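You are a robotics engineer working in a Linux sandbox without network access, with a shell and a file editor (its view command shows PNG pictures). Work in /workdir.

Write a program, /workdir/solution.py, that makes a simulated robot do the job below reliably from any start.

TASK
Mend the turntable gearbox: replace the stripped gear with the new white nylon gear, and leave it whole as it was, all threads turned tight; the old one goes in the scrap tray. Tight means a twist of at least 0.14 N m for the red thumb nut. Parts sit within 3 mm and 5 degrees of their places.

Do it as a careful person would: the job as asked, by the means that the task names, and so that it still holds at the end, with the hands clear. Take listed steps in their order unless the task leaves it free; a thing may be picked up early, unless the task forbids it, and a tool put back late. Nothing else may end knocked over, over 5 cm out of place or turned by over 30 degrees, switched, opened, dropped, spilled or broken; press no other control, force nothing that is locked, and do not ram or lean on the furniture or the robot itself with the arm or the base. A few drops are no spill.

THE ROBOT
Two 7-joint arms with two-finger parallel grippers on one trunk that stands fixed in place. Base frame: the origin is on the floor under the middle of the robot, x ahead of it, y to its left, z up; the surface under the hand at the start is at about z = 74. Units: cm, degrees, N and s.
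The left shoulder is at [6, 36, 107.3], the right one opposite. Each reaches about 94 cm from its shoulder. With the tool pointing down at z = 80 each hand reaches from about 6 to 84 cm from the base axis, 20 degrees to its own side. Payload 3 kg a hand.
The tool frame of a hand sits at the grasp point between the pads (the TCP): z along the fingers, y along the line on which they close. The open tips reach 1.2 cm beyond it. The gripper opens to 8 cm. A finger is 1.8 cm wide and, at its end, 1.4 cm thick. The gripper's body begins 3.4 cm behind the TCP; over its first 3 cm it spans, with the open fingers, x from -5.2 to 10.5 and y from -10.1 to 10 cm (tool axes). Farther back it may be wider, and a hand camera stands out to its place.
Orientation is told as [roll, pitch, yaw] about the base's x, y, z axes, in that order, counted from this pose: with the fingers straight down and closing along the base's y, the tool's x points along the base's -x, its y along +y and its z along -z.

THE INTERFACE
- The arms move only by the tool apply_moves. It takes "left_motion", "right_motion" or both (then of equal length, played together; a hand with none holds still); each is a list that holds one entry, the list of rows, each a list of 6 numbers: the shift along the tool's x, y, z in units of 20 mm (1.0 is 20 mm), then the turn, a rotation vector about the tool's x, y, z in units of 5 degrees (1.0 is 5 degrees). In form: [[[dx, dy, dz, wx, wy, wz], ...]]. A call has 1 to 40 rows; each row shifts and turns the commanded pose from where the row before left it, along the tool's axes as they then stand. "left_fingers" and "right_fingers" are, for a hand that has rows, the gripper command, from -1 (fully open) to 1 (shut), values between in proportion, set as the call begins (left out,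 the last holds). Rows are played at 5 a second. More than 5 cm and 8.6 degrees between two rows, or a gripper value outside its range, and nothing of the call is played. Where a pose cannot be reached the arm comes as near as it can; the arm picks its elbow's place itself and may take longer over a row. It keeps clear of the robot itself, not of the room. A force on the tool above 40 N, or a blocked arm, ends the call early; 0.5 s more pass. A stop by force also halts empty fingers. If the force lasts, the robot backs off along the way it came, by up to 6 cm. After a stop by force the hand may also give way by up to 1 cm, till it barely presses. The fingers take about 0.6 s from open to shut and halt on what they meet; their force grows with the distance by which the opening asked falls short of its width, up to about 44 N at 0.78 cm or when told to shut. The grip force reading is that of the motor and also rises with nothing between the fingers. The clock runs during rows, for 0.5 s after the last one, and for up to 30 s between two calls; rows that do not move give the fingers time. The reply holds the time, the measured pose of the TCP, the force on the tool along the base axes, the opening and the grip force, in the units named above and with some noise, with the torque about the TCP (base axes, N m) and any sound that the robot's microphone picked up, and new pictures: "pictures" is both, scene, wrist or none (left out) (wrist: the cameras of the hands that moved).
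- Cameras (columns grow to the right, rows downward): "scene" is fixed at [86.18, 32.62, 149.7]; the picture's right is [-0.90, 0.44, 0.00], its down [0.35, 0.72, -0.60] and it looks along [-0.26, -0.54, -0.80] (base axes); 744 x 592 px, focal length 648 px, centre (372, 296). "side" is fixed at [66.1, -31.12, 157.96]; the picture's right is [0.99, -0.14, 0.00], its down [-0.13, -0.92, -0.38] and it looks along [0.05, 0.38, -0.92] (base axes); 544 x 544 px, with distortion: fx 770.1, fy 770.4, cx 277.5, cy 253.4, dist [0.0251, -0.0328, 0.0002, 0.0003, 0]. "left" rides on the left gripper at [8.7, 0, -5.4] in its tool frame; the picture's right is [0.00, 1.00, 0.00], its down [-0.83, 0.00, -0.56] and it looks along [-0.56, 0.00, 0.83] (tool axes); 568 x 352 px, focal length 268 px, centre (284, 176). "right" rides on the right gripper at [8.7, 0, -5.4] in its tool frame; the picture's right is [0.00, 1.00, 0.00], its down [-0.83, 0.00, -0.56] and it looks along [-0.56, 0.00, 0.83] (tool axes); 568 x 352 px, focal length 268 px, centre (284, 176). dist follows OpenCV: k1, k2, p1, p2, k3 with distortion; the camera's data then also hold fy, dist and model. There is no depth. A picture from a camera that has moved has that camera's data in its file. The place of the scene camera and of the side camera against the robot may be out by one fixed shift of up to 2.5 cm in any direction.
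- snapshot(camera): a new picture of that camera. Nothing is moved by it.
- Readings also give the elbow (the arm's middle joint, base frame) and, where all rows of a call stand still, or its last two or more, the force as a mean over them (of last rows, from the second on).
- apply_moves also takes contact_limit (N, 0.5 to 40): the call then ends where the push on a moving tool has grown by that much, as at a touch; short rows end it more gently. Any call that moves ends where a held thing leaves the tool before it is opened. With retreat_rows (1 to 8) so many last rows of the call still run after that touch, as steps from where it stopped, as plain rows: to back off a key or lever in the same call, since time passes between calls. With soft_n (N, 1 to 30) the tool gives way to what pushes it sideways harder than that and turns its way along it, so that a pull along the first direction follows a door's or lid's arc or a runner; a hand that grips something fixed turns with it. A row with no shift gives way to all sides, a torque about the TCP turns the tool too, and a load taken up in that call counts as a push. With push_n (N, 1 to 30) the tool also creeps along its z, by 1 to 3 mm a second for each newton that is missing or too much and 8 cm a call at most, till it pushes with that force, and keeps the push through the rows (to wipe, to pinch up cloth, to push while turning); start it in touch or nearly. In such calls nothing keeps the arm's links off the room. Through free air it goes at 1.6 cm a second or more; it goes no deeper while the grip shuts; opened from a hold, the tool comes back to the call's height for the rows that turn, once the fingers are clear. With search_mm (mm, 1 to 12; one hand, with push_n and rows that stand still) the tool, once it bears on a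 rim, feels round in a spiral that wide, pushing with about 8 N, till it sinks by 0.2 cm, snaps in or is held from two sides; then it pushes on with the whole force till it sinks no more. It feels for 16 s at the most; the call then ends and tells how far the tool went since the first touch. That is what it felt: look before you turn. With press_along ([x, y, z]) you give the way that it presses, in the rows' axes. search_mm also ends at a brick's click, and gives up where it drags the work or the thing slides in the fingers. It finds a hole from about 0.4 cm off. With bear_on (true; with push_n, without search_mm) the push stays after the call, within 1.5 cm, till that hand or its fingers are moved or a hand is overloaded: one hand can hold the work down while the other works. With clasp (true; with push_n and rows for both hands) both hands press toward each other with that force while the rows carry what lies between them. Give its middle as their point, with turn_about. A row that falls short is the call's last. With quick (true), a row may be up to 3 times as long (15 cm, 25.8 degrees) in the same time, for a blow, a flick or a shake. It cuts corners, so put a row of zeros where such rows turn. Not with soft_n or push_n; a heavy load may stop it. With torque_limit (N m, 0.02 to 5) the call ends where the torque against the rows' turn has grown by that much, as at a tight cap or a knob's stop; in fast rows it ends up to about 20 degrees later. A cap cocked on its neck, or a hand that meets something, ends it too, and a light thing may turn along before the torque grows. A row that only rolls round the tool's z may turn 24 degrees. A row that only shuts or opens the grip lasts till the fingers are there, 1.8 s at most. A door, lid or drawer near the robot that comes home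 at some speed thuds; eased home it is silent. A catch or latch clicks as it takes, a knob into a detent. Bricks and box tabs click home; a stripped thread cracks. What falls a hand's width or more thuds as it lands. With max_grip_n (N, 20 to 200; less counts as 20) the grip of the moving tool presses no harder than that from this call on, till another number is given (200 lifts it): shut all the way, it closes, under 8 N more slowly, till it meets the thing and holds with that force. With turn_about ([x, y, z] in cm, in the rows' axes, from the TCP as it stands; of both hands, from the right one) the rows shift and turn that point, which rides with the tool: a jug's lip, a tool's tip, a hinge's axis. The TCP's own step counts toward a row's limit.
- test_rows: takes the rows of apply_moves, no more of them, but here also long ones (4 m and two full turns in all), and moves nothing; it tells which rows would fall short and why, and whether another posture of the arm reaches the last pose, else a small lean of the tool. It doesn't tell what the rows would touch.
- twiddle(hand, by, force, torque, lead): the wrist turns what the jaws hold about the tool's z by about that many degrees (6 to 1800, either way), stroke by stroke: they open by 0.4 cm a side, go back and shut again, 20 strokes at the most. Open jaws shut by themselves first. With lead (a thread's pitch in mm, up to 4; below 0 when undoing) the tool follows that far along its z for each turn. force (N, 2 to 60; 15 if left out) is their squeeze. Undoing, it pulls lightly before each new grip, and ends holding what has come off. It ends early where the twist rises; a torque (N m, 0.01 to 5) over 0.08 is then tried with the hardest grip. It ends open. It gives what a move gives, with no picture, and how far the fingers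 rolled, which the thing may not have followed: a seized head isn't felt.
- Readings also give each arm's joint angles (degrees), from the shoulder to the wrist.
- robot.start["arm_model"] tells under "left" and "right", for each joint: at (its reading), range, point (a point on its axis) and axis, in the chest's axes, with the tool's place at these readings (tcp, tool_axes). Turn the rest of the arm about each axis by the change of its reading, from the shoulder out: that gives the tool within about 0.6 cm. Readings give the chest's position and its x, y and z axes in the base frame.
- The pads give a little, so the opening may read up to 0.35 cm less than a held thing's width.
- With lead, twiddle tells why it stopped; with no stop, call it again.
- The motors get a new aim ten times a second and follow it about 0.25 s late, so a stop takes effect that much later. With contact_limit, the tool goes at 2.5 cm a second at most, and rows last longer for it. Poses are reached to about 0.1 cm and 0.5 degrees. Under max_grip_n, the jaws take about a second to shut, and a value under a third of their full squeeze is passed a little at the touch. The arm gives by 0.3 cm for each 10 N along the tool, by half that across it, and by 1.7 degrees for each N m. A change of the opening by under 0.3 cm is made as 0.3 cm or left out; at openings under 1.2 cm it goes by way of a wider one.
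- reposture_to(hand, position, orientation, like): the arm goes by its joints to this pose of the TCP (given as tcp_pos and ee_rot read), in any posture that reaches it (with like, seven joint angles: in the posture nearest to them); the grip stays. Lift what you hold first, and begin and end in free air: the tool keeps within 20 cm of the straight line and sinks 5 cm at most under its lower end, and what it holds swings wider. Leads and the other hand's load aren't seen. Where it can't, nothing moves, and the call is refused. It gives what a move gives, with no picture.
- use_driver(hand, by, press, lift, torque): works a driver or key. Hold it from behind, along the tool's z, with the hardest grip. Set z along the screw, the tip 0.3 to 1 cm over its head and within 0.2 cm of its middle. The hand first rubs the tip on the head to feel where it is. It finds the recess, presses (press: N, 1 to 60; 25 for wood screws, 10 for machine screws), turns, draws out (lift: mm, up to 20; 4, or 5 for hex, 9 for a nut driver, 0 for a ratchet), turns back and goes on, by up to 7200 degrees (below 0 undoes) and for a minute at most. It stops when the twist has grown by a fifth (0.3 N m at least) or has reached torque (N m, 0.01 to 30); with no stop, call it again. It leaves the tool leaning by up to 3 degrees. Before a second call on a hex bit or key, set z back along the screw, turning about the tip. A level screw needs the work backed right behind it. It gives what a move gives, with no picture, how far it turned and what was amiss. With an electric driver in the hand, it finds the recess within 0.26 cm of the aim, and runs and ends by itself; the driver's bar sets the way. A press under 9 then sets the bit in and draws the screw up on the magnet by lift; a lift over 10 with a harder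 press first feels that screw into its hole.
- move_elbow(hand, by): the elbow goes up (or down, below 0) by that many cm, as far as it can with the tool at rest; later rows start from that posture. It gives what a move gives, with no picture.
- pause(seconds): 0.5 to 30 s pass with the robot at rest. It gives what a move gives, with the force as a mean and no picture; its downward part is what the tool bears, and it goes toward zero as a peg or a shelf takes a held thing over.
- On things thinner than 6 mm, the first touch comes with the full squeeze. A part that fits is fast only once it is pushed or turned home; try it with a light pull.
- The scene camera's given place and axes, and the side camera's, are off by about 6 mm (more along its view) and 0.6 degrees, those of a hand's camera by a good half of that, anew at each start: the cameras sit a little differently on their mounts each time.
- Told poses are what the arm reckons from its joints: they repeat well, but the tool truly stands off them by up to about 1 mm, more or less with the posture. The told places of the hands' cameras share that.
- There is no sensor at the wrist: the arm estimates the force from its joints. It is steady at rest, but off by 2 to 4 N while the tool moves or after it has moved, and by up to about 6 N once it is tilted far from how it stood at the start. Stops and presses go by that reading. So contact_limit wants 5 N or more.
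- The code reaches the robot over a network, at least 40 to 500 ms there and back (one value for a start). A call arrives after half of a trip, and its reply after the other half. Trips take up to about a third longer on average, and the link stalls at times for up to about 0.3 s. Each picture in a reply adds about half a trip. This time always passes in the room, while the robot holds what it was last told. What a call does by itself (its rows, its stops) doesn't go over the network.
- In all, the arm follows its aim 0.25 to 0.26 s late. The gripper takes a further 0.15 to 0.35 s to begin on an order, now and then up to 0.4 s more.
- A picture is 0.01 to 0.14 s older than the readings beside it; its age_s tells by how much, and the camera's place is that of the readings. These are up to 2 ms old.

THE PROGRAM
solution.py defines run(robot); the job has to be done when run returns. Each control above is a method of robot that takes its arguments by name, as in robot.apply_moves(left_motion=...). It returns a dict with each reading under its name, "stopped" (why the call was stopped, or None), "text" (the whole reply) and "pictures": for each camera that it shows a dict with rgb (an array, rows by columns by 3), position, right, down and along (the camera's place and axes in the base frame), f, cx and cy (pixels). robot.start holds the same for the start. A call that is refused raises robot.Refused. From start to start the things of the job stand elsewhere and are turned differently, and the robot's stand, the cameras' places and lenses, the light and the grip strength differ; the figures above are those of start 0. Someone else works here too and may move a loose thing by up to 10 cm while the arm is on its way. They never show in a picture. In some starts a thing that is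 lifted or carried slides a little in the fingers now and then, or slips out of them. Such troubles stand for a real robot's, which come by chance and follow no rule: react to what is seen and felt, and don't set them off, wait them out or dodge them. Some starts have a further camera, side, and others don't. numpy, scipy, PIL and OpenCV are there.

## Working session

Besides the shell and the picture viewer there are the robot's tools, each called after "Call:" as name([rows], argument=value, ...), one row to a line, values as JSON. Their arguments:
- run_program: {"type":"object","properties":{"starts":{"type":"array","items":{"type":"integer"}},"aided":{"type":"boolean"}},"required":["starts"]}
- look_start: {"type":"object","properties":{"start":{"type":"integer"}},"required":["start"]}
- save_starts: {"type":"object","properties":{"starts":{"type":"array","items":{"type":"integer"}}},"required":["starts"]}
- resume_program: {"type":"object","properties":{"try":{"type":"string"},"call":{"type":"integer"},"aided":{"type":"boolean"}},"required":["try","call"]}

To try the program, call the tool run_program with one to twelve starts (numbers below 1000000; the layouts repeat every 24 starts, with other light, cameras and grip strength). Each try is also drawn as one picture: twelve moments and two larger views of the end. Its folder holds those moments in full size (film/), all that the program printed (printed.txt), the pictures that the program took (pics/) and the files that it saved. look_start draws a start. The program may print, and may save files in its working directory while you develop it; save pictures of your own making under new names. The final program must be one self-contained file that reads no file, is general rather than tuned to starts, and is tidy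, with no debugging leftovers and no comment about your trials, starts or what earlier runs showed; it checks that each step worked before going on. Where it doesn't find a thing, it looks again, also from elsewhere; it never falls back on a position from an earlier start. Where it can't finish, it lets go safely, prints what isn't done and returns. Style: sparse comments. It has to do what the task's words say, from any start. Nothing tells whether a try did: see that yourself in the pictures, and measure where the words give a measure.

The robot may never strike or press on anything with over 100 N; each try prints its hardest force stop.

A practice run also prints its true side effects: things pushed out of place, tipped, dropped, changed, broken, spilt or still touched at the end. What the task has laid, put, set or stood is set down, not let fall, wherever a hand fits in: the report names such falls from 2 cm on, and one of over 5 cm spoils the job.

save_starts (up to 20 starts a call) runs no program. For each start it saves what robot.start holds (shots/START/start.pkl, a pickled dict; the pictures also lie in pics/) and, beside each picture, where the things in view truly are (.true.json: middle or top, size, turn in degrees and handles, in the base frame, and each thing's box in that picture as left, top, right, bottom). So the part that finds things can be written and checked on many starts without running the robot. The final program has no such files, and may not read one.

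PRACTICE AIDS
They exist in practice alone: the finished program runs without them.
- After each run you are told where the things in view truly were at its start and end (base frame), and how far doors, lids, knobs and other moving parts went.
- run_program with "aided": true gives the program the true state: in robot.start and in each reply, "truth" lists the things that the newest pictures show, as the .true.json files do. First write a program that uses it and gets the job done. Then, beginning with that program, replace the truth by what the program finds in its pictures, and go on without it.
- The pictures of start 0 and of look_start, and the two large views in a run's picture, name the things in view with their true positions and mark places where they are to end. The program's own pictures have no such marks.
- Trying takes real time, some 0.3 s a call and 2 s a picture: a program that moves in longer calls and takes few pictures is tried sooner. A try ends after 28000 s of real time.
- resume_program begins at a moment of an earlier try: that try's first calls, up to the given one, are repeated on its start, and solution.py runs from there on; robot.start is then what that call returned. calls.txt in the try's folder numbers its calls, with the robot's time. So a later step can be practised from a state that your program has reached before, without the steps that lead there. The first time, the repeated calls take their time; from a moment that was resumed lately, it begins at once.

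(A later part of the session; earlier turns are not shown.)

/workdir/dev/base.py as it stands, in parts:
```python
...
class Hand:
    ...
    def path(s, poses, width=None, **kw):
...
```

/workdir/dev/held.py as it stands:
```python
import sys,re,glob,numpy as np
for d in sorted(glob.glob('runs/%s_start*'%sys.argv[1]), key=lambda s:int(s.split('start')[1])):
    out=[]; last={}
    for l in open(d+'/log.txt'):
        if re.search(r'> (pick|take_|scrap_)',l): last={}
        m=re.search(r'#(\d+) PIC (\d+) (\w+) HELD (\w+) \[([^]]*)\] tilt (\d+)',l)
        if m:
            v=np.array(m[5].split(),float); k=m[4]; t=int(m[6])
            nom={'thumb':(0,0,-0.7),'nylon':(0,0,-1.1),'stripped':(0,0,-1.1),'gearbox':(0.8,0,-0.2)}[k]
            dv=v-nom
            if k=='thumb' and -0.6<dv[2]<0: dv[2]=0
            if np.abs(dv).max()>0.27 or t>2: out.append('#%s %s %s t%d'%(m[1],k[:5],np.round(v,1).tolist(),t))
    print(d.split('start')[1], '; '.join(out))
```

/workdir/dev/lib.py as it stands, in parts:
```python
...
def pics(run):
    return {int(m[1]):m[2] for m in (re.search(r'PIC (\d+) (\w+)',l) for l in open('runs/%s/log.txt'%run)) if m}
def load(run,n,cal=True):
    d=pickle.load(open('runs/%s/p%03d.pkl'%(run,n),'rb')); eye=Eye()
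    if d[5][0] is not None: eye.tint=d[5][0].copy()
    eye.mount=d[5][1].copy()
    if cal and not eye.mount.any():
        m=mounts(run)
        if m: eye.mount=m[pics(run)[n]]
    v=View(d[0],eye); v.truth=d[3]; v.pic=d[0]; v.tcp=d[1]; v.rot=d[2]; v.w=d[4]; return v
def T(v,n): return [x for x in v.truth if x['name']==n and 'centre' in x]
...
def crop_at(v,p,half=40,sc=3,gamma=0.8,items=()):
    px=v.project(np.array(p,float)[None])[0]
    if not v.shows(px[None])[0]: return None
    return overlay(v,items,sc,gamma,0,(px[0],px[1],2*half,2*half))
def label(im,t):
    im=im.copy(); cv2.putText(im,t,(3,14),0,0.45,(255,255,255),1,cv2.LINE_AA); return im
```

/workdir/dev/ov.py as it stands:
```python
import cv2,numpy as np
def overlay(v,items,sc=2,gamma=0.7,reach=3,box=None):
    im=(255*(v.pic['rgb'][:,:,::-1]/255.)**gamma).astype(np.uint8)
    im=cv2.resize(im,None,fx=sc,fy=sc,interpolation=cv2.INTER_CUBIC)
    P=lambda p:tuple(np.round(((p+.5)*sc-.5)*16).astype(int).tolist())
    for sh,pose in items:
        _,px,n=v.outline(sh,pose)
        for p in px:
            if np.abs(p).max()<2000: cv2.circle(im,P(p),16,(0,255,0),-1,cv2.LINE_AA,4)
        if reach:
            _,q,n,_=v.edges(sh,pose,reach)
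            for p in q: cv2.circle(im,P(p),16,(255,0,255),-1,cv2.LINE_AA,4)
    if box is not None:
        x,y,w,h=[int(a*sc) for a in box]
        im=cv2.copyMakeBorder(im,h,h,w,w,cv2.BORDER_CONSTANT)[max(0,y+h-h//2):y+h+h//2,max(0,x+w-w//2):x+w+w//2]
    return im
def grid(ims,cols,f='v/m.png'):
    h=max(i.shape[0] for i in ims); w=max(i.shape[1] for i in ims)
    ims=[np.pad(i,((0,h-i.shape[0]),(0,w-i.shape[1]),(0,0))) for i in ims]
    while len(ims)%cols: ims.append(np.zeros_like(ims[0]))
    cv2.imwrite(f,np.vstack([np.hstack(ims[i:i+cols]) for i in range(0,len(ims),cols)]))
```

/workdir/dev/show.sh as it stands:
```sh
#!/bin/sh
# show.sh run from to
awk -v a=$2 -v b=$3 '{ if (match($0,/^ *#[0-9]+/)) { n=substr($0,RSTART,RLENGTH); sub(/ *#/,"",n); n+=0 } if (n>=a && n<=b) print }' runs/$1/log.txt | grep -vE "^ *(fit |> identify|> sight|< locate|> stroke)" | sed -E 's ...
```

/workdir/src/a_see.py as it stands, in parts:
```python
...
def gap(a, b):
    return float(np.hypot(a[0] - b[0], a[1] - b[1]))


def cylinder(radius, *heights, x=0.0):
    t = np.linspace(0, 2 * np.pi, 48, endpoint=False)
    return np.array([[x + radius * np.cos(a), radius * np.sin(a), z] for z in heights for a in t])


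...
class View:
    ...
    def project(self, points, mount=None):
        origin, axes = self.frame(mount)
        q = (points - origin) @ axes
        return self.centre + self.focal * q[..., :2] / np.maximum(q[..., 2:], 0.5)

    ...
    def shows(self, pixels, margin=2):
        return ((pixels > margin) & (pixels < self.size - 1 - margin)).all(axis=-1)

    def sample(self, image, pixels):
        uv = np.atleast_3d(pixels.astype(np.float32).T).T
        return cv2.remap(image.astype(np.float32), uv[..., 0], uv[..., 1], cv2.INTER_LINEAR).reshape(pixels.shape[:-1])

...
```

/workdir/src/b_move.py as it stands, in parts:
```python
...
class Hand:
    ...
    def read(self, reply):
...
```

```bash
cd /workdir && dev/show.sh 030_start30 328 346 190; echo; dev/show.sh 030_start32 296 336 200 | grep -v "^> \(survey\|map\)" | head -70
```

```text
#329 PIC 45 left cover(69.5, 8.1, 79.8, 3.0, 0)
< identify [ 60.63 19.91 74. 141.16 0. 0. ] 
< sight [ 60.63 19.91 75.5 -38.9 0. 0. ] 
#330 589 l [60.69, 19.96, 85.51] [0.0, 0.0, -39.0] F -0.6 -0.6 1.0 w 3.56 0.1 
#331 593 l [60.6, 20.01, 77.68] [0.0, 0.1, -39.0] F -0.3 -0.3 2.0 w 3.56 0.1 contact_limit=10.00 
#333 PIC 46 left 
< identify [ 60.63 19.91 74. 143.79 0. 0. ] 
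#334 596 l [60.62, 20.01, 75.77] [0.0, 0.1, -39.0] F -0.1 -0.1 0.9 w 3.56 0.1 contact_limit=10.00 
#335 596 l [60.6, 20.02, 75.48] [0.0, 0.1, -39.0] F -1.1 0.2 -0.2 w 3.56 0.1 
#336 598 l [60.6, 19.9, 75.42] [0.0, 0.1, -39.0] F 0.4 0.2 0.3 w 3.56 0.1 
#337 599 l [60.61, 19.9, 75.42] [0.0, 0.1, -39.0] F 0.5 0.3 0.2 w 2.05 39.2 max_grip_n=40.00 fingers=1.00 
> start_nut left first nut
> locate left
#338 601 l [60.64, 20.0, 82.42] [0.0, 0.1, -39.0] F -0.6 -0.5 0.1 w 0.0 30.5 STOP 6 the held thing left the tool; the commanded pose is now the measured one
TROUBLE locate the first nut slipped out of the left hand
> back_off
#339 602 l [60.64, 19.96, 85.54] [0.0, 0.0, -39.0] F -1.1 0.8 -0.1 w 0.0 30.7 
> put_nut_on first nut
> fetch left first nut
> bring first nut left
> search first nut
> survey False
#340 605 l [57.99, 32.0, 100.01] [-0.1, -0.1, 0.1] F -0.7 -0.6 -0.6 w 0.0 30.7 
#342 PIC 47 left nut(59.0, 19.7, 75.1, -84.0, 90)
#343 609 l [71.96, 21.95, 99.98] [-0.1, -0.1, 0.0] F -1.3 -0.6 1.8 w 0.0 29.7 
#345 PIC 48 left 
#346 612 l [58.01, 18.0, 100.0] [-0.1, -0.2, 0.0] F -0.7 -0.6 0.5 w 0.0 30.4 

#297 PIC 44 right cover(59.1, 33.2, 85.8, -90.0, 0)
#298 521 r [68.4, -1.28, 85.86] [-0.2, 0.1, -8.2] F -0.1 -0.5 -0.7 w 3.57 0.0 
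#300 PIC 45 right 
#301 524 r [68.56, -1.19, 85.34] [-0.2, 0.1, -7.4] F -0.7 -0.6 0.1 w 2.75 0.0 fingers=0.30 
#302 527 r [68.54, -1.14, 79.82] [-0.2, 0.1, -7.4] F 0.8 -1.4 0.1 w 2.75 0.1 contact_limit=10.00 
#303 528 r [68.53, -1.18, 79.55] [-0.2, 0.1, -7.4] F 0.5 -1.1 0.1 w 2.75 0.0 
#304 529 r [68.62, -1.07, 79.61] [-0.2, 0.1, -7.4] F 0.3 -0.4 0.0 w 2.75 0.1 
#305 530 r [68.66, -1.14, 79.71] [0.2, -0.1, -6.9] F -0.8 -0.7 -0.1 w 2.75 0.0 
#306 531 r [68.57, -1.11, 79.7] [-0.2, 0.1, -7.4] F -0.4 -0.9 0.0 w 2.75 0.1 
#307 532 r [68.71, -1.12, 79.72] [0.2, -0.2, -6.9] F -0.3 -1.0 -0.1 w 2.75 0.1 
#308 534 r [68.61, -1.08, 79.64] [-0.2, 0.1, -7.4] F -0.1 -1.2 -0.1 w 2.75 0.0 
#309 535 r [68.63, -1.1, 79.63] [-0.3, 0.1, -7.4] F 0.0 -1.1 -0.2 w 1.36 36.9 max_grip_n=40.00 fingers=1.00 
#310 538 r [68.59, -1.09, 82.85] [-0.2, 0.1, -7.4] F 0.8 -1.5 -0.5 w 1.36 36.3 
#311 539 r [68.61, -1.14, 85.49] [-0.3, 0.1, -7.4] F 0.4 -1.0 -1.2 w 1.36 37.1 
#312 541 r [69.19, -13.71, 86.45] [-0.2, 0.2, 19.2] F 0.8 -0.2 -0.9 w 1.36 36.5 
#314 PIC 46 right HELD stripped [ 0.07 -0.13 -1.26] tilt 0 stripped(69.3, -13.8, 85.2, 19.0, 0)
#315 546 r [57.96, -32.06, 100.03] [0.0, 0.3, 0.1] F 0.9 -1.3 -0.9 w 1.36 37.0 
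#317 PIC 47 right HELD stripped [ 0.02 -0.06 -1.21] tilt 0 stripped(58.0, -32.1, 98.8, 0.0, 0)
#318 550 r [72.03, -22.0, 99.92] [0.0, 0.3, 0.1] F 0.0 -1.3 -1.1 w 1.36 36.7 
#320 PIC 48 right HELD stripped [ 0.09 -0.18 -1.24] tilt 0 stripped(72.1, -22.2, 98.7, 0.0, 0)
#321 553 r [58.02, -18.03, 99.99] [0.1, 0.3, 0.1] F 0.4 -1.4 0.1 w 1.36 36.8 
#323 PIC 49 right HELD stripped [ 0.07 -0.07 -1.28] tilt 0 stripped(58.1, -18.1, 98.7, 0.0, 0)
#324 557 r [58.05, -3.98, 100.01] [0.2, 0.1, 0.0] F 0.1 -1.7 -0.1 w 1.36 36.5 
#326 PIC 50 right HELD stripped [ 0.06 -0.09 -1.3 ] tilt 0 stripped(58.1, -4.1, 98.7, 0.0, 0)
< identify [59.04 18.64 74. 4.53 0. 0. ] 
< identify [63.53 14.02 74. 67.31 0. 0. ] 
< identify [57.78 -8.46 74. 37.48 0. 0. ] 
< map_table case [68.99 -0.93 -7.61] tray [ 69.16 -13.67 58.96] loose {'first nut': array([63.53, 14.02, 74. , 67.31, 0. , 0. ]), 'second nut': array([57.78, -8.46, 74. , 37.48, 0. , 0. ]), 'new gear'
#327 561 r [69.16, -13.71, 86.44] [0.2, 0.0, 19.3] F 0.1 -0.8 0.8 w 1.34 35.5 
#329 PIC 51 right HELD stripped [ 0. -0.12 -1.75] tilt 0 stripped(69.2, -13.8, 84.7, 19.0, 0)
#330 566 r [57.98, -32.05, 99.99] [0.1, 0.0, -0.2] F -0.3 0.0 -0.3 w 1.32 35.4 
#331 567 r pause [57.97, -32.04, 99.96] [0.1, 0.0, -0.2] F -0.5 -0.1 0.0 w 0.0 10.7 seconds=0.50 heard: thud
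#332 PIC 52 right stripped(58.0, -24.7, 75.0, 0.0, 0)
TROUBLE survey the stripped gear slipped out of the right hand
> back_off
> scrap_old_gear
#333 567 r [58.02, -31.98, 99.95] [0.1, 0.1, -0.2] F -0.4 -0.4 0.0 w 0.0 10.3 STOP 1 the held thing left the tool; the commanded pose is now the measured one
TROUBLE sight_tray the right hand was stopped: STOP 1 the held thing left the tool; the commanded pose is now the measured one
> back_off
> scrap_old_gear
#334 571 r [69.19, -13.66, 86.51] [0.2, -0.1, 19.2] F 1.2 -1.7 0.2 w 0.0 10.8 
#336 PIC 53 right 
< sight_tray view 
> fetch right stripped gear
> bring stripped gear right
> search stripped gear
```

```bash
cd /workdir && python dev/held.py 030 2>&1 | cut -c1-260 | head -30; dev/show.sh 030_start34 244 271 170 | head -50
```

```text
20 #299 strip [0.7, -0.0, -1.3] t0; #303 strip [0.7, -0.0, -1.3] t0; #349 gearb [0.7, 0.1, 0.3] t1; #352 gearb [0.7, 0.1, 0.3] t1; #356 gearb [0.8, 0.1, 0.4] t1
28 #282 nylon [0.6, -0.0, -1.2] t0; #374 gearb [0.7, -0.1, 0.2] t0; #377 gearb [0.7, 0.1, 0.2] t0; #381 gearb [0.7, 0.1, 0.3] t0
29 #212 nylon [-0.6, -0.0, -1.2] t0; #300 gearb [0.7, -0.0, 0.3] t1; #303 gearb [0.7, -0.0, 0.2] t1; #307 gearb [0.7, 0.0, 0.2] t1
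30 #307 gearb [0.8, 0.0, 0.3] t0; #310 gearb [0.7, -0.0, 0.4] t0; #314 gearb [0.8, -0.0, 0.4] t0; #379 thumb [0.0, 0.2, -0.4] t91; #382 thumb [0.1, 0.2, -0.4] t91; #386 thumb [0.1, 0.1, -0.4] t92; #402 thumb [0.1, 0.2, -0.4] t93; #405 thumb [0.0, 0.1, -0.3] t9
31 #348 nylon [-0.0, -0.0, -1.4] t1; #369 gearb [0.7, 0.0, 0.3] t0; #372 gearb [0.7, -0.0, 0.3] t0; #376 gearb [0.7, -0.0, 0.3] t0
32 #329 strip [0.0, -0.1, -1.8] t0; #353 gearb [0.8, 0.0, 0.3] t0
33 #309 gearb [0.9, 0.0, 0.3] t0; #312 gearb [0.8, 0.0, 0.4] t1; #316 gearb [0.8, -0.0, 0.4] t1
34 
35 #291 nylon [0.4, -0.1, -1.3] t0; #380 gearb [0.8, -0.1, 0.2] t0; #383 gearb [0.6, -0.0, 0.3] t0; #387 gearb [0.7, -0.0, 0.2] t0
36 #356 gearb [0.7, 0.0, 0.3] t0; #359 gearb [0.8, 0.0, 0.3] t0; #363 gearb [0.8, -0.0, 0.3] t0
37 #311 gearb [0.8, 0.0, 0.2] t0; #314 gearb [0.8, 0.0, 0.3] t0; #318 gearb [0.8, 0.0, 0.3] t0
38 #309 gearb [0.8, -0.0, 0.3] t0; #312 gearb [0.8, 0.1, 0.3] t0; #316 gearb [0.8, 0.1, 0.3] t0
#244 413 r [67.32, 8.13, 85.45] [0.3, 0.0, 13.2] F -2.1 -1.2 -0.2 w 3.56 0.1 
#245 414 r [67.22, 8.04, 85.4] [-0.2, 0.1, 13.1] F -2.0 -1.0 0.5 w 3.56 0.1 fingers=0.10 
#247 PIC 38 right nut(67.3, 8.1, 74.8, -172.0, 0)
< identify [67.33 8.04 74. 13.4 0. 0. ] 
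< sight [67.33 8.04 75.5 13.21 0. 0. ] 
> bring new gear right
> search new gear
< search True 
> pick left new gear
#248 421 r [47.91, -34.0, 98.0] [0.2, 0.1, 20.2] F -2.0 0.2 1.6 w 3.56 0.0 
#249 426 l [80.9, 8.63, 85.43] [-0.1, 31.5, -117.3] F 1.2 -2.0 0.2 w 2.77 0.1 fingers=0.30 
#251 PIC 39 left 
< identify [80.97 8.63 74. 0.56 0. 0. ] 
< sight [ 80.97 8.63 76.3 -117.56 31.8 0. ] 
#252 428 l [80.92, 8.65, 85.48] [0.0, 31.5, -117.2] F 1.4 -1.3 0.2 w 2.77 0.0 
#253 432 l [80.93, 8.61, 78.56] [0.0, 31.5, -117.2] F 1.5 -0.8 -1.1 w 2.77 0.1 contact_limit=10.00 
#255 PIC 40 left 
#256 434 l [80.95, 8.62, 76.6] [0.0, 31.5, -117.2] F 1.5 -0.5 1.9 w 2.77 0.0 contact_limit=10.00 
#257 435 l [80.95, 8.67, 76.28] [0.0, 31.5, -117.2] F 0.2 -0.4 2.5 w 2.77 0.0 
#258 436 l [80.91, 8.55, 76.37] [-0.3, 31.9, -117.9] F -0.2 -1.2 1.0 w 2.77 0.1 
#259 437 l [80.96, 8.61, 76.33] [-0.3, 31.9, -117.9] F -0.1 -1.6 -0.1 w 2.77 0.0 
#260 439 l [80.97, 8.62, 76.28] [0.5, 31.7, -117.4] F 0.2 -0.6 0.4 w 2.77 0.1 
#261 440 l [81.0, 8.7, 76.34] [0.0, 31.5, -117.2] F 0.0 0.5 0.6 w 2.77 0.1 
#262 441 l [81.0, 8.57, 76.41] [-0.2, 32.0, -117.8] F -0.7 -2.1 -1.3 w 2.77 0.0 
#263 442 l [81.01, 8.67, 76.28] [-0.2, 32.0, -117.8] F -0.6 -1.9 -0.5 w 2.77 0.1 
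#264 443 l [81.0, 8.66, 76.29] [-0.2, 31.9, -117.8] F -0.7 -1.7 -0.3 w 1.39 40.6 max_grip_n=40.00 fingers=1.00 
> free_place [70.33 -6.91 74. 1.42 0. 0. ] new gear [[left,31.80],[right,0.00]]
< free_place [62.83 14.09 74. 0. 0. 0. ] 
> set_down left [62.83 14.09 74. 0. 0. 0. ] [arr,arr]
#265 445 l [80.93, 8.65, 85.43] [-0.2, 31.9, -117.8] F 0.2 -1.5 -1.8 w 1.39 41.5 
#266 448 l [77.86, 9.64, 85.42] [0.1, 31.6, -93.1] F 2.4 -2.9 0.2 w 1.39 41.3 
#267 449 l [77.86, 9.65, 85.42] [0.1, 31.6, -93.1] F 3.0 -2.9 -0.4 w 1.39 40.5 
TROUBLE set_down the left hand fell short of its aim
> back_off
> bring new gear right
> free_place [70.33 -6.91 74. 1.42 0. 0. ] new gear [[left,31.60],[right,0.00]]
< free_place [62.83 14.09 74. 0. 0. 0. ] 
> set_down left [62.83 14.09 74. 0. 0. 0. ] [arr,arr]
#268 451 l [76.97, 9.92, 85.44] [0.3, 31.8, -88.0] F 0.3 -2.3 0.2 w 1.39 40.8 
#269 452 l [76.91, 9.81, 85.52] [0.2, 31.6, -87.9] F -0.3 -0.3 -0.2 w 1.39 41.0 
TROUBLE set_down the left hand fell short of its aim
> back_off
> bring new gear right
> free_place [70.33 -6.91 74. 1.42 0. 0. ] new gear [[left,31.60],[right,0.00]]
< free_place [62.83 14.09 74. 0. 0. 0. ] 
> set_down left [62.83 14.09 74. 0. 0. 0. ] [arr,arr]
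#270 454 l [76.08, 10.14, 85.48] [0.3, 31.5, -82.6] F 2.1 -0.1 -0.3 w 1.39 41.1 
#271 455 l [76.09, 10.14, 85.47] [0.3, 31.5, -82.6] F 2.0 -0.4 0.0 w 1.39 40.5 
TROUBLE set_down the left hand fell short of its aim
> back_off
```

```bash
cd /workdir && dev/show.sh 030_start35 250 292 190 | head -70
```

```text
#250 PIC 39 left 
< identify [79.45 5.08 74. -3.85 0. 0. ] 
< sight [ 79.45 5.08 76.3 -120.26 30.38 0. ] 
#251 517 l [79.52, 5.17, 85.53] [0.4, 30.4, -120.1] F -0.1 0.4 -2.7 w 2.77 0.0 
#252 521 l [79.5, 5.2, 78.58] [0.4, 30.4, -120.1] F 0.1 -0.2 -1.8 w 2.77 0.1 contact_limit=10.00 
#254 PIC 40 left 
#255 524 l [79.73, 5.43, 77.57] [0.4, 29.8, -120.0] F 1.5 2.1 1.1 w 2.77 0.0 contact_limit=10.00 STOP 4 contact
#256 526 l [79.85, 5.4, 77.09] [0.8, 29.0, -119.9] F 2.5 5.5 8.4 w 2.77 0.0 contact_limit=10.00 
#257 527 l [79.86, 5.31, 76.97] [0.5, 29.0, -120.3] F 1.9 13.4 12.7 w 2.77 0.0 
#258 528 l [79.84, 5.26, 76.92] [0.3, 29.1, -120.4] F 2.6 16.1 17.1 w 2.77 0.0 
#259 530 l [79.81, 5.26, 76.9] [0.8, 29.2, -119.8] F 5.6 19.2 21.9 w 2.77 0.0 
#260 532 l [80.06, 5.03, 76.76] [0.5, 27.4, -120.4] F -0.6 5.5 2.8 w 2.77 0.0 STOP 3 the force on the tool passed its limit at 44 N (the readings are from after the stop); the commanded pose
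TROUBLE pick the left hand was stopped: STOP 3 the force on the tool passed its limit at 44 N (the readings are from after the stop); the commanded pose is now the measured one
> back_off
#261 535 l [79.86, 4.89, 85.52] [0.4, 29.0, -120.2] F 0.0 -0.4 -1.3 w 2.77 0.1 
> bring new gear right
> search new gear
< search True 
> pick left new gear
#262 536 l [79.29, 4.95, 85.49] [-0.1, 31.1, -120.1] F -0.3 0.3 -1.7 w 2.77 0.0 fingers=0.30 
#264 PIC 41 left case(69.1, -5.9, 77.4, 34.0, 0) white(79.6, 5.0, 75.0, -16.0, 0) cover(70.1, -7.5, 79.8, 34.0, 0) stripped(70.4, -7.2, 78.4, 34.0, 0)
< identify [79.62 5.11 74. 3.93 0. 0. ] 
< sight [ 79.62 5.11 76.3 -120.32 29.16 0. ] 
#265 539 l [79.46, 4.99, 85.55] [0.0, 31.0, -120.1] F -0.8 0.0 -1.2 w 2.77 0.0 
#266 542 l [79.57, 5.22, 78.53] [-0.1, 31.1, -120.1] F -0.7 -1.0 -0.1 w 2.77 0.0 contact_limit=10.00 
#268 PIC 42 left 
#269 546 l [79.77, 5.42, 77.21] [0.4, 30.3, -119.9] F 1.8 0.4 -0.1 w 2.77 0.1 contact_limit=10.00 STOP 4 contact
#270 548 l [79.92, 5.45, 76.99] [0.2, 29.7, -120.1] F -0.1 2.2 -0.5 w 2.77 0.1 contact_limit=10.00 STOP 2 contact
TROUBLE pick the left hand met something on its way down
> back_off
#271 551 l [79.86, 5.34, 85.44] [0.2, 30.0, -120.1] F -0.5 0.7 -1.8 w 2.77 0.1 
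> bring new gear right
> search new gear
< search True 
> pick left new gear
#272 552 l [79.5, 4.99, 85.45] [0.1, 17.2, -128.0] F -0.6 -1.3 0.4 w 2.77 0.0 fingers=0.30 
#274 PIC 43 left 
< identify [79.64 5.11 74. 4. 0. 0. ] 
< sight [ 79.64 5.11 76.3 -127.76 16.62 0. ] 
#275 556 l [79.52, 5.02, 85.46] [0.2, 17.2, -127.9] F -0.4 -1.2 0.0 w 2.77 0.0 
#276 559 l [79.61, 5.13, 78.45] [0.2, 17.2, -127.9] F -0.9 0.4 -0.9 w 2.77 0.0 contact_limit=10.00 
#278 PIC 44 left 
#279 563 l [79.61, 5.13, 76.5] [0.1, 17.2, -127.9] F -0.6 -0.4 -0.6 w 2.77 0.2 contact_limit=10.00 
#280 564 l [79.57, 5.09, 76.22] [0.1, 17.2, -127.9] F -1.4 0.2 -1.1 w 2.77 0.1 
#281 565 l [79.62, 5.13, 76.32] [-0.3, 16.7, -128.0] F -1.5 -0.5 -2.1 w 2.77 0.0 
#282 567 l [79.66, 5.1, 76.27] [0.2, 16.7, -127.4] F -1.4 -0.6 -0.7 w 2.77 0.1 
#283 568 l [79.67, 5.06, 76.3] [-0.3, 16.7, -128.0] F -0.3 0.7 -1.3 w 2.77 0.0 
#284 570 l [79.63, 5.15, 76.29] [0.1, 16.5, -127.6] F -0.4 -0.5 -1.6 w 2.77 0.1 
#285 571 l [79.67, 5.12, 76.27] [0.1, 16.4, -127.6] F 0.1 0.0 -0.8 w 2.77 0.1 
#286 573 l [79.68, 5.13, 76.28] [0.1, 16.4, -127.6] F 0.1 0.0 -0.7 w 1.43 34.7 max_grip_n=40.00 fingers=1.00 
> free_place [70.23 -7.24 74. 33.77 0. 0. ] new gear [[left,16.62],[right,0.00]]
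< free_place [64.23 12.26 74. 0. 0. 0. ] 
> set_down left [64.23 12.26 74. 0. 0. 0. ] [arr,arr]
#287 575 l [79.67, 5.17, 85.5] [0.1, 16.4, -127.6] F 0.1 0.2 -1.5 w 1.43 35.3 
#288 581 l [64.24, 12.29, 85.55] [-0.4, 16.8, 0.1] F 0.5 -0.5 -1.2 w 1.43 35.3 
#289 585 l [64.3, 12.25, 77.8] [0.1, 16.6, 0.2] F 0.2 -0.8 -0.8 w 1.43 34.3 contact_limit=10.00 
#291 PIC 45 left HELD nylon [ 0.37 -0.14 -1.27] tilt 0 white(64.3, 12.1, 76.5, 112.0, 0)
#292 591 l [64.31, 12.27, 76.33] [0.1, 16.6, 0.2] F 0.5 0.2 -0.3 w 1.43 34.4 contact_limit=6.00 STOP 17 contact
```

```bash
cd /workdir && cat > dev/t23.py <<'EOF'
exec(open('dev/lib.py').read())
ims=[]
for run,p,rng in (('028_start19',(65.8,11.5,75.6),(33,34,35,38)),('028_start21',(61.9,20.5,74.3),(32,33,34,35))):
    for n in rng:
        v=load(run,n); im=crop_at(v,p,95,2)
        if im is not None: ims.append(label(im,'%s %d'%(run[-2:],n)))
grid(ims,4)
EOF
python dev/t23.py
```

```text
(no output)
```

View /workdir/v/m.png

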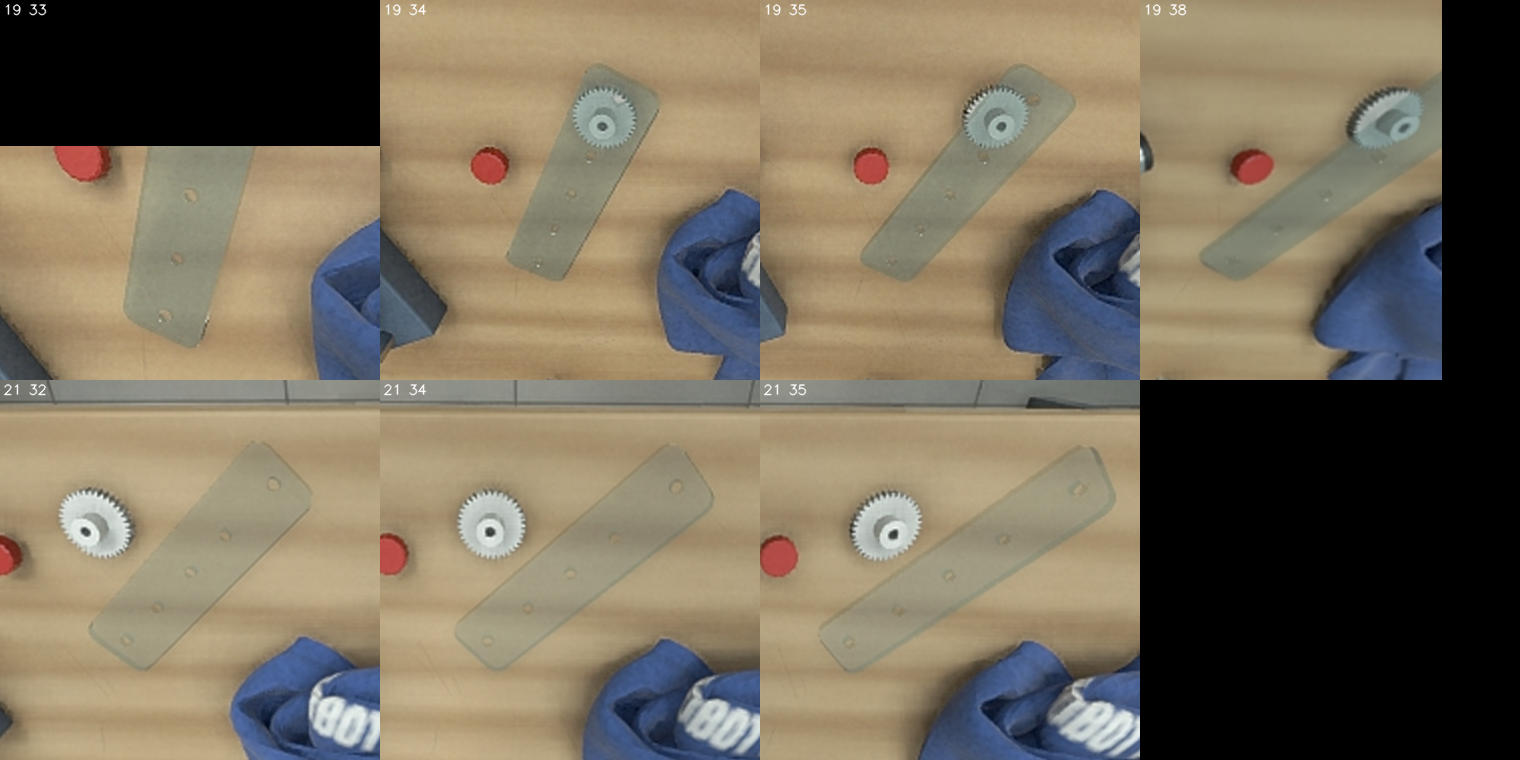

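```bash
cd /workdir && cat > dev/t24.py <<'EOF'
exec(open('dev/lib.py').read())
def chroma(v):
    rgb = cv2.GaussianBlur(v.pic['rgb'].astype(np.float32), (0, 0), 0.7) + 6
    c=np.log(rgb[..., ::2] / rgb[..., 1:2])-v.eye.tint
    g=rgb[...,1]; wood=np.median(g[v.masks['wood']])
    return c[...,0],c[...,1],np.log(g/wood)
def stat(v,ch,pts):
    px=v.project(pts)
    if not v.shows(px).all(): return None
    return [np.median(v.sample(c,px)) for c in ch]
import os
rows={}
for run in sorted(glob.glob('runs/0[23][680]_start*')):
    run=run[5:]
    if not os.path.exists('runs/%s/log.txt'%run) or run<'026': continue
    P=pics(run); out={}
    for n in P:
        v=load(run,n)
        if not v.truth: continue
        ch=chroma(v); cov=T(v,'gearbox cover'); case=T(v,'gearbox case')
        off=not cov or not case or gap(cov[0]['centre'],case[0]['centre'])>6
        for name in ('white nylon gear','stripped gear','brass gear'):
            for t in T(v,name):
                c=np.array(t['centre'])
                if t['tilt']>5 or gap(c,v.tcp)>12 or c[2]>79: continue
                if c[2]>77 and not off: continue
                s=stat(v,ch,cylinder(1.15,-0.3)+c)
                key=name[:5]+('_deck' if c[2]>77 else '_tray' if c[2]>75.2 else '_tab')
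                if s: out.setdefault((key,P[n][0]),[]).append(s)
    for k,s in out.items(): rows.setdefault(k[0],[]).append(np.median(s,axis=0))
for k,s in rows.items():
    s=np.array(s); print(k,len(s),'a',np.percentile(s[:,0],[0,10,50,90,100]),'b',np.percentile(s[:,1],[0,10,50,90,100]),'g',np.percentile(s[:,2],[0,10,50,90,100]))
EOF
time python dev/t24.py
```

```text
white_tab 64 a [-0.31 -0.21 -0.2  -0.19 -0.19] b [0.24 0.25 0.26 0.27 0.28] g [-0.05  0.    0.22  0.32  0.41]
white_tray 28 a [-0.22 -0.21 -0.2  -0.19 -0.17] b [0.23 0.25 0.26 0.27 0.27] g [-0.87 -0.77 -0.47 -0.37 -0.21]
strip_deck 33 a [-0.04 -0.04 -0.04 -0.03 -0.02] b [-0.19 -0.18 -0.16 -0.14 -0.12] g [-0.45 -0.37 -0.23 -0.15 -0.02]
brass_deck 35 a [-0.03  0.02  0.04  0.05  0.06] b [-0.9  -0.85 -0.75 -0.67 -0.62] g [-0.64 -0.56 -0.41 -0.06  0.09]
strip_tray 28 a [-0.08 -0.04 -0.03 -0.02 -0.02] b [-0.2  -0.19 -0.17 -0.14  0.17] g [-1.22 -0.75 -0.38 -0.13 -0.07]
strip_tab 1 a [-0.03 -0.03 -0.03 -0.03 -0.03] b [-0.15 -0.15 -0.15 -0.15 -0.15] g [-0.07 -0.07 -0.07 -0.07 -0.07]
real	1m1.498s
user	0m56.618s
sys	0m2.235s
```

```bash
cd /workdir && cat > dev/t25.py <<'EOF'
exec(open('dev/lib.py').read())
ims=[]
for run,n in (('030_start32',52),('028_start23',41),('028_start21',34),('030_start32',45)):
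    v=load(run,n)
    rgb = cv2.GaussianBlur(v.pic['rgb'].astype(np.float32), (0, 0), 0.7) + 6
    c=np.log(rgb[..., ::2] / rgb[..., 1:2])-v.eye.tint
    ims.append(v.pic['rgb'][...,::-1].copy())
    for k in (0,1): ims.append(cv2.applyColorMap(np.clip(128+c[...,k]*450,0,255).astype(np.uint8),cv2.COLORMAP_JET))
grid(ims,3)
EOF
python dev/t25.py
```

```text
(no output)
```

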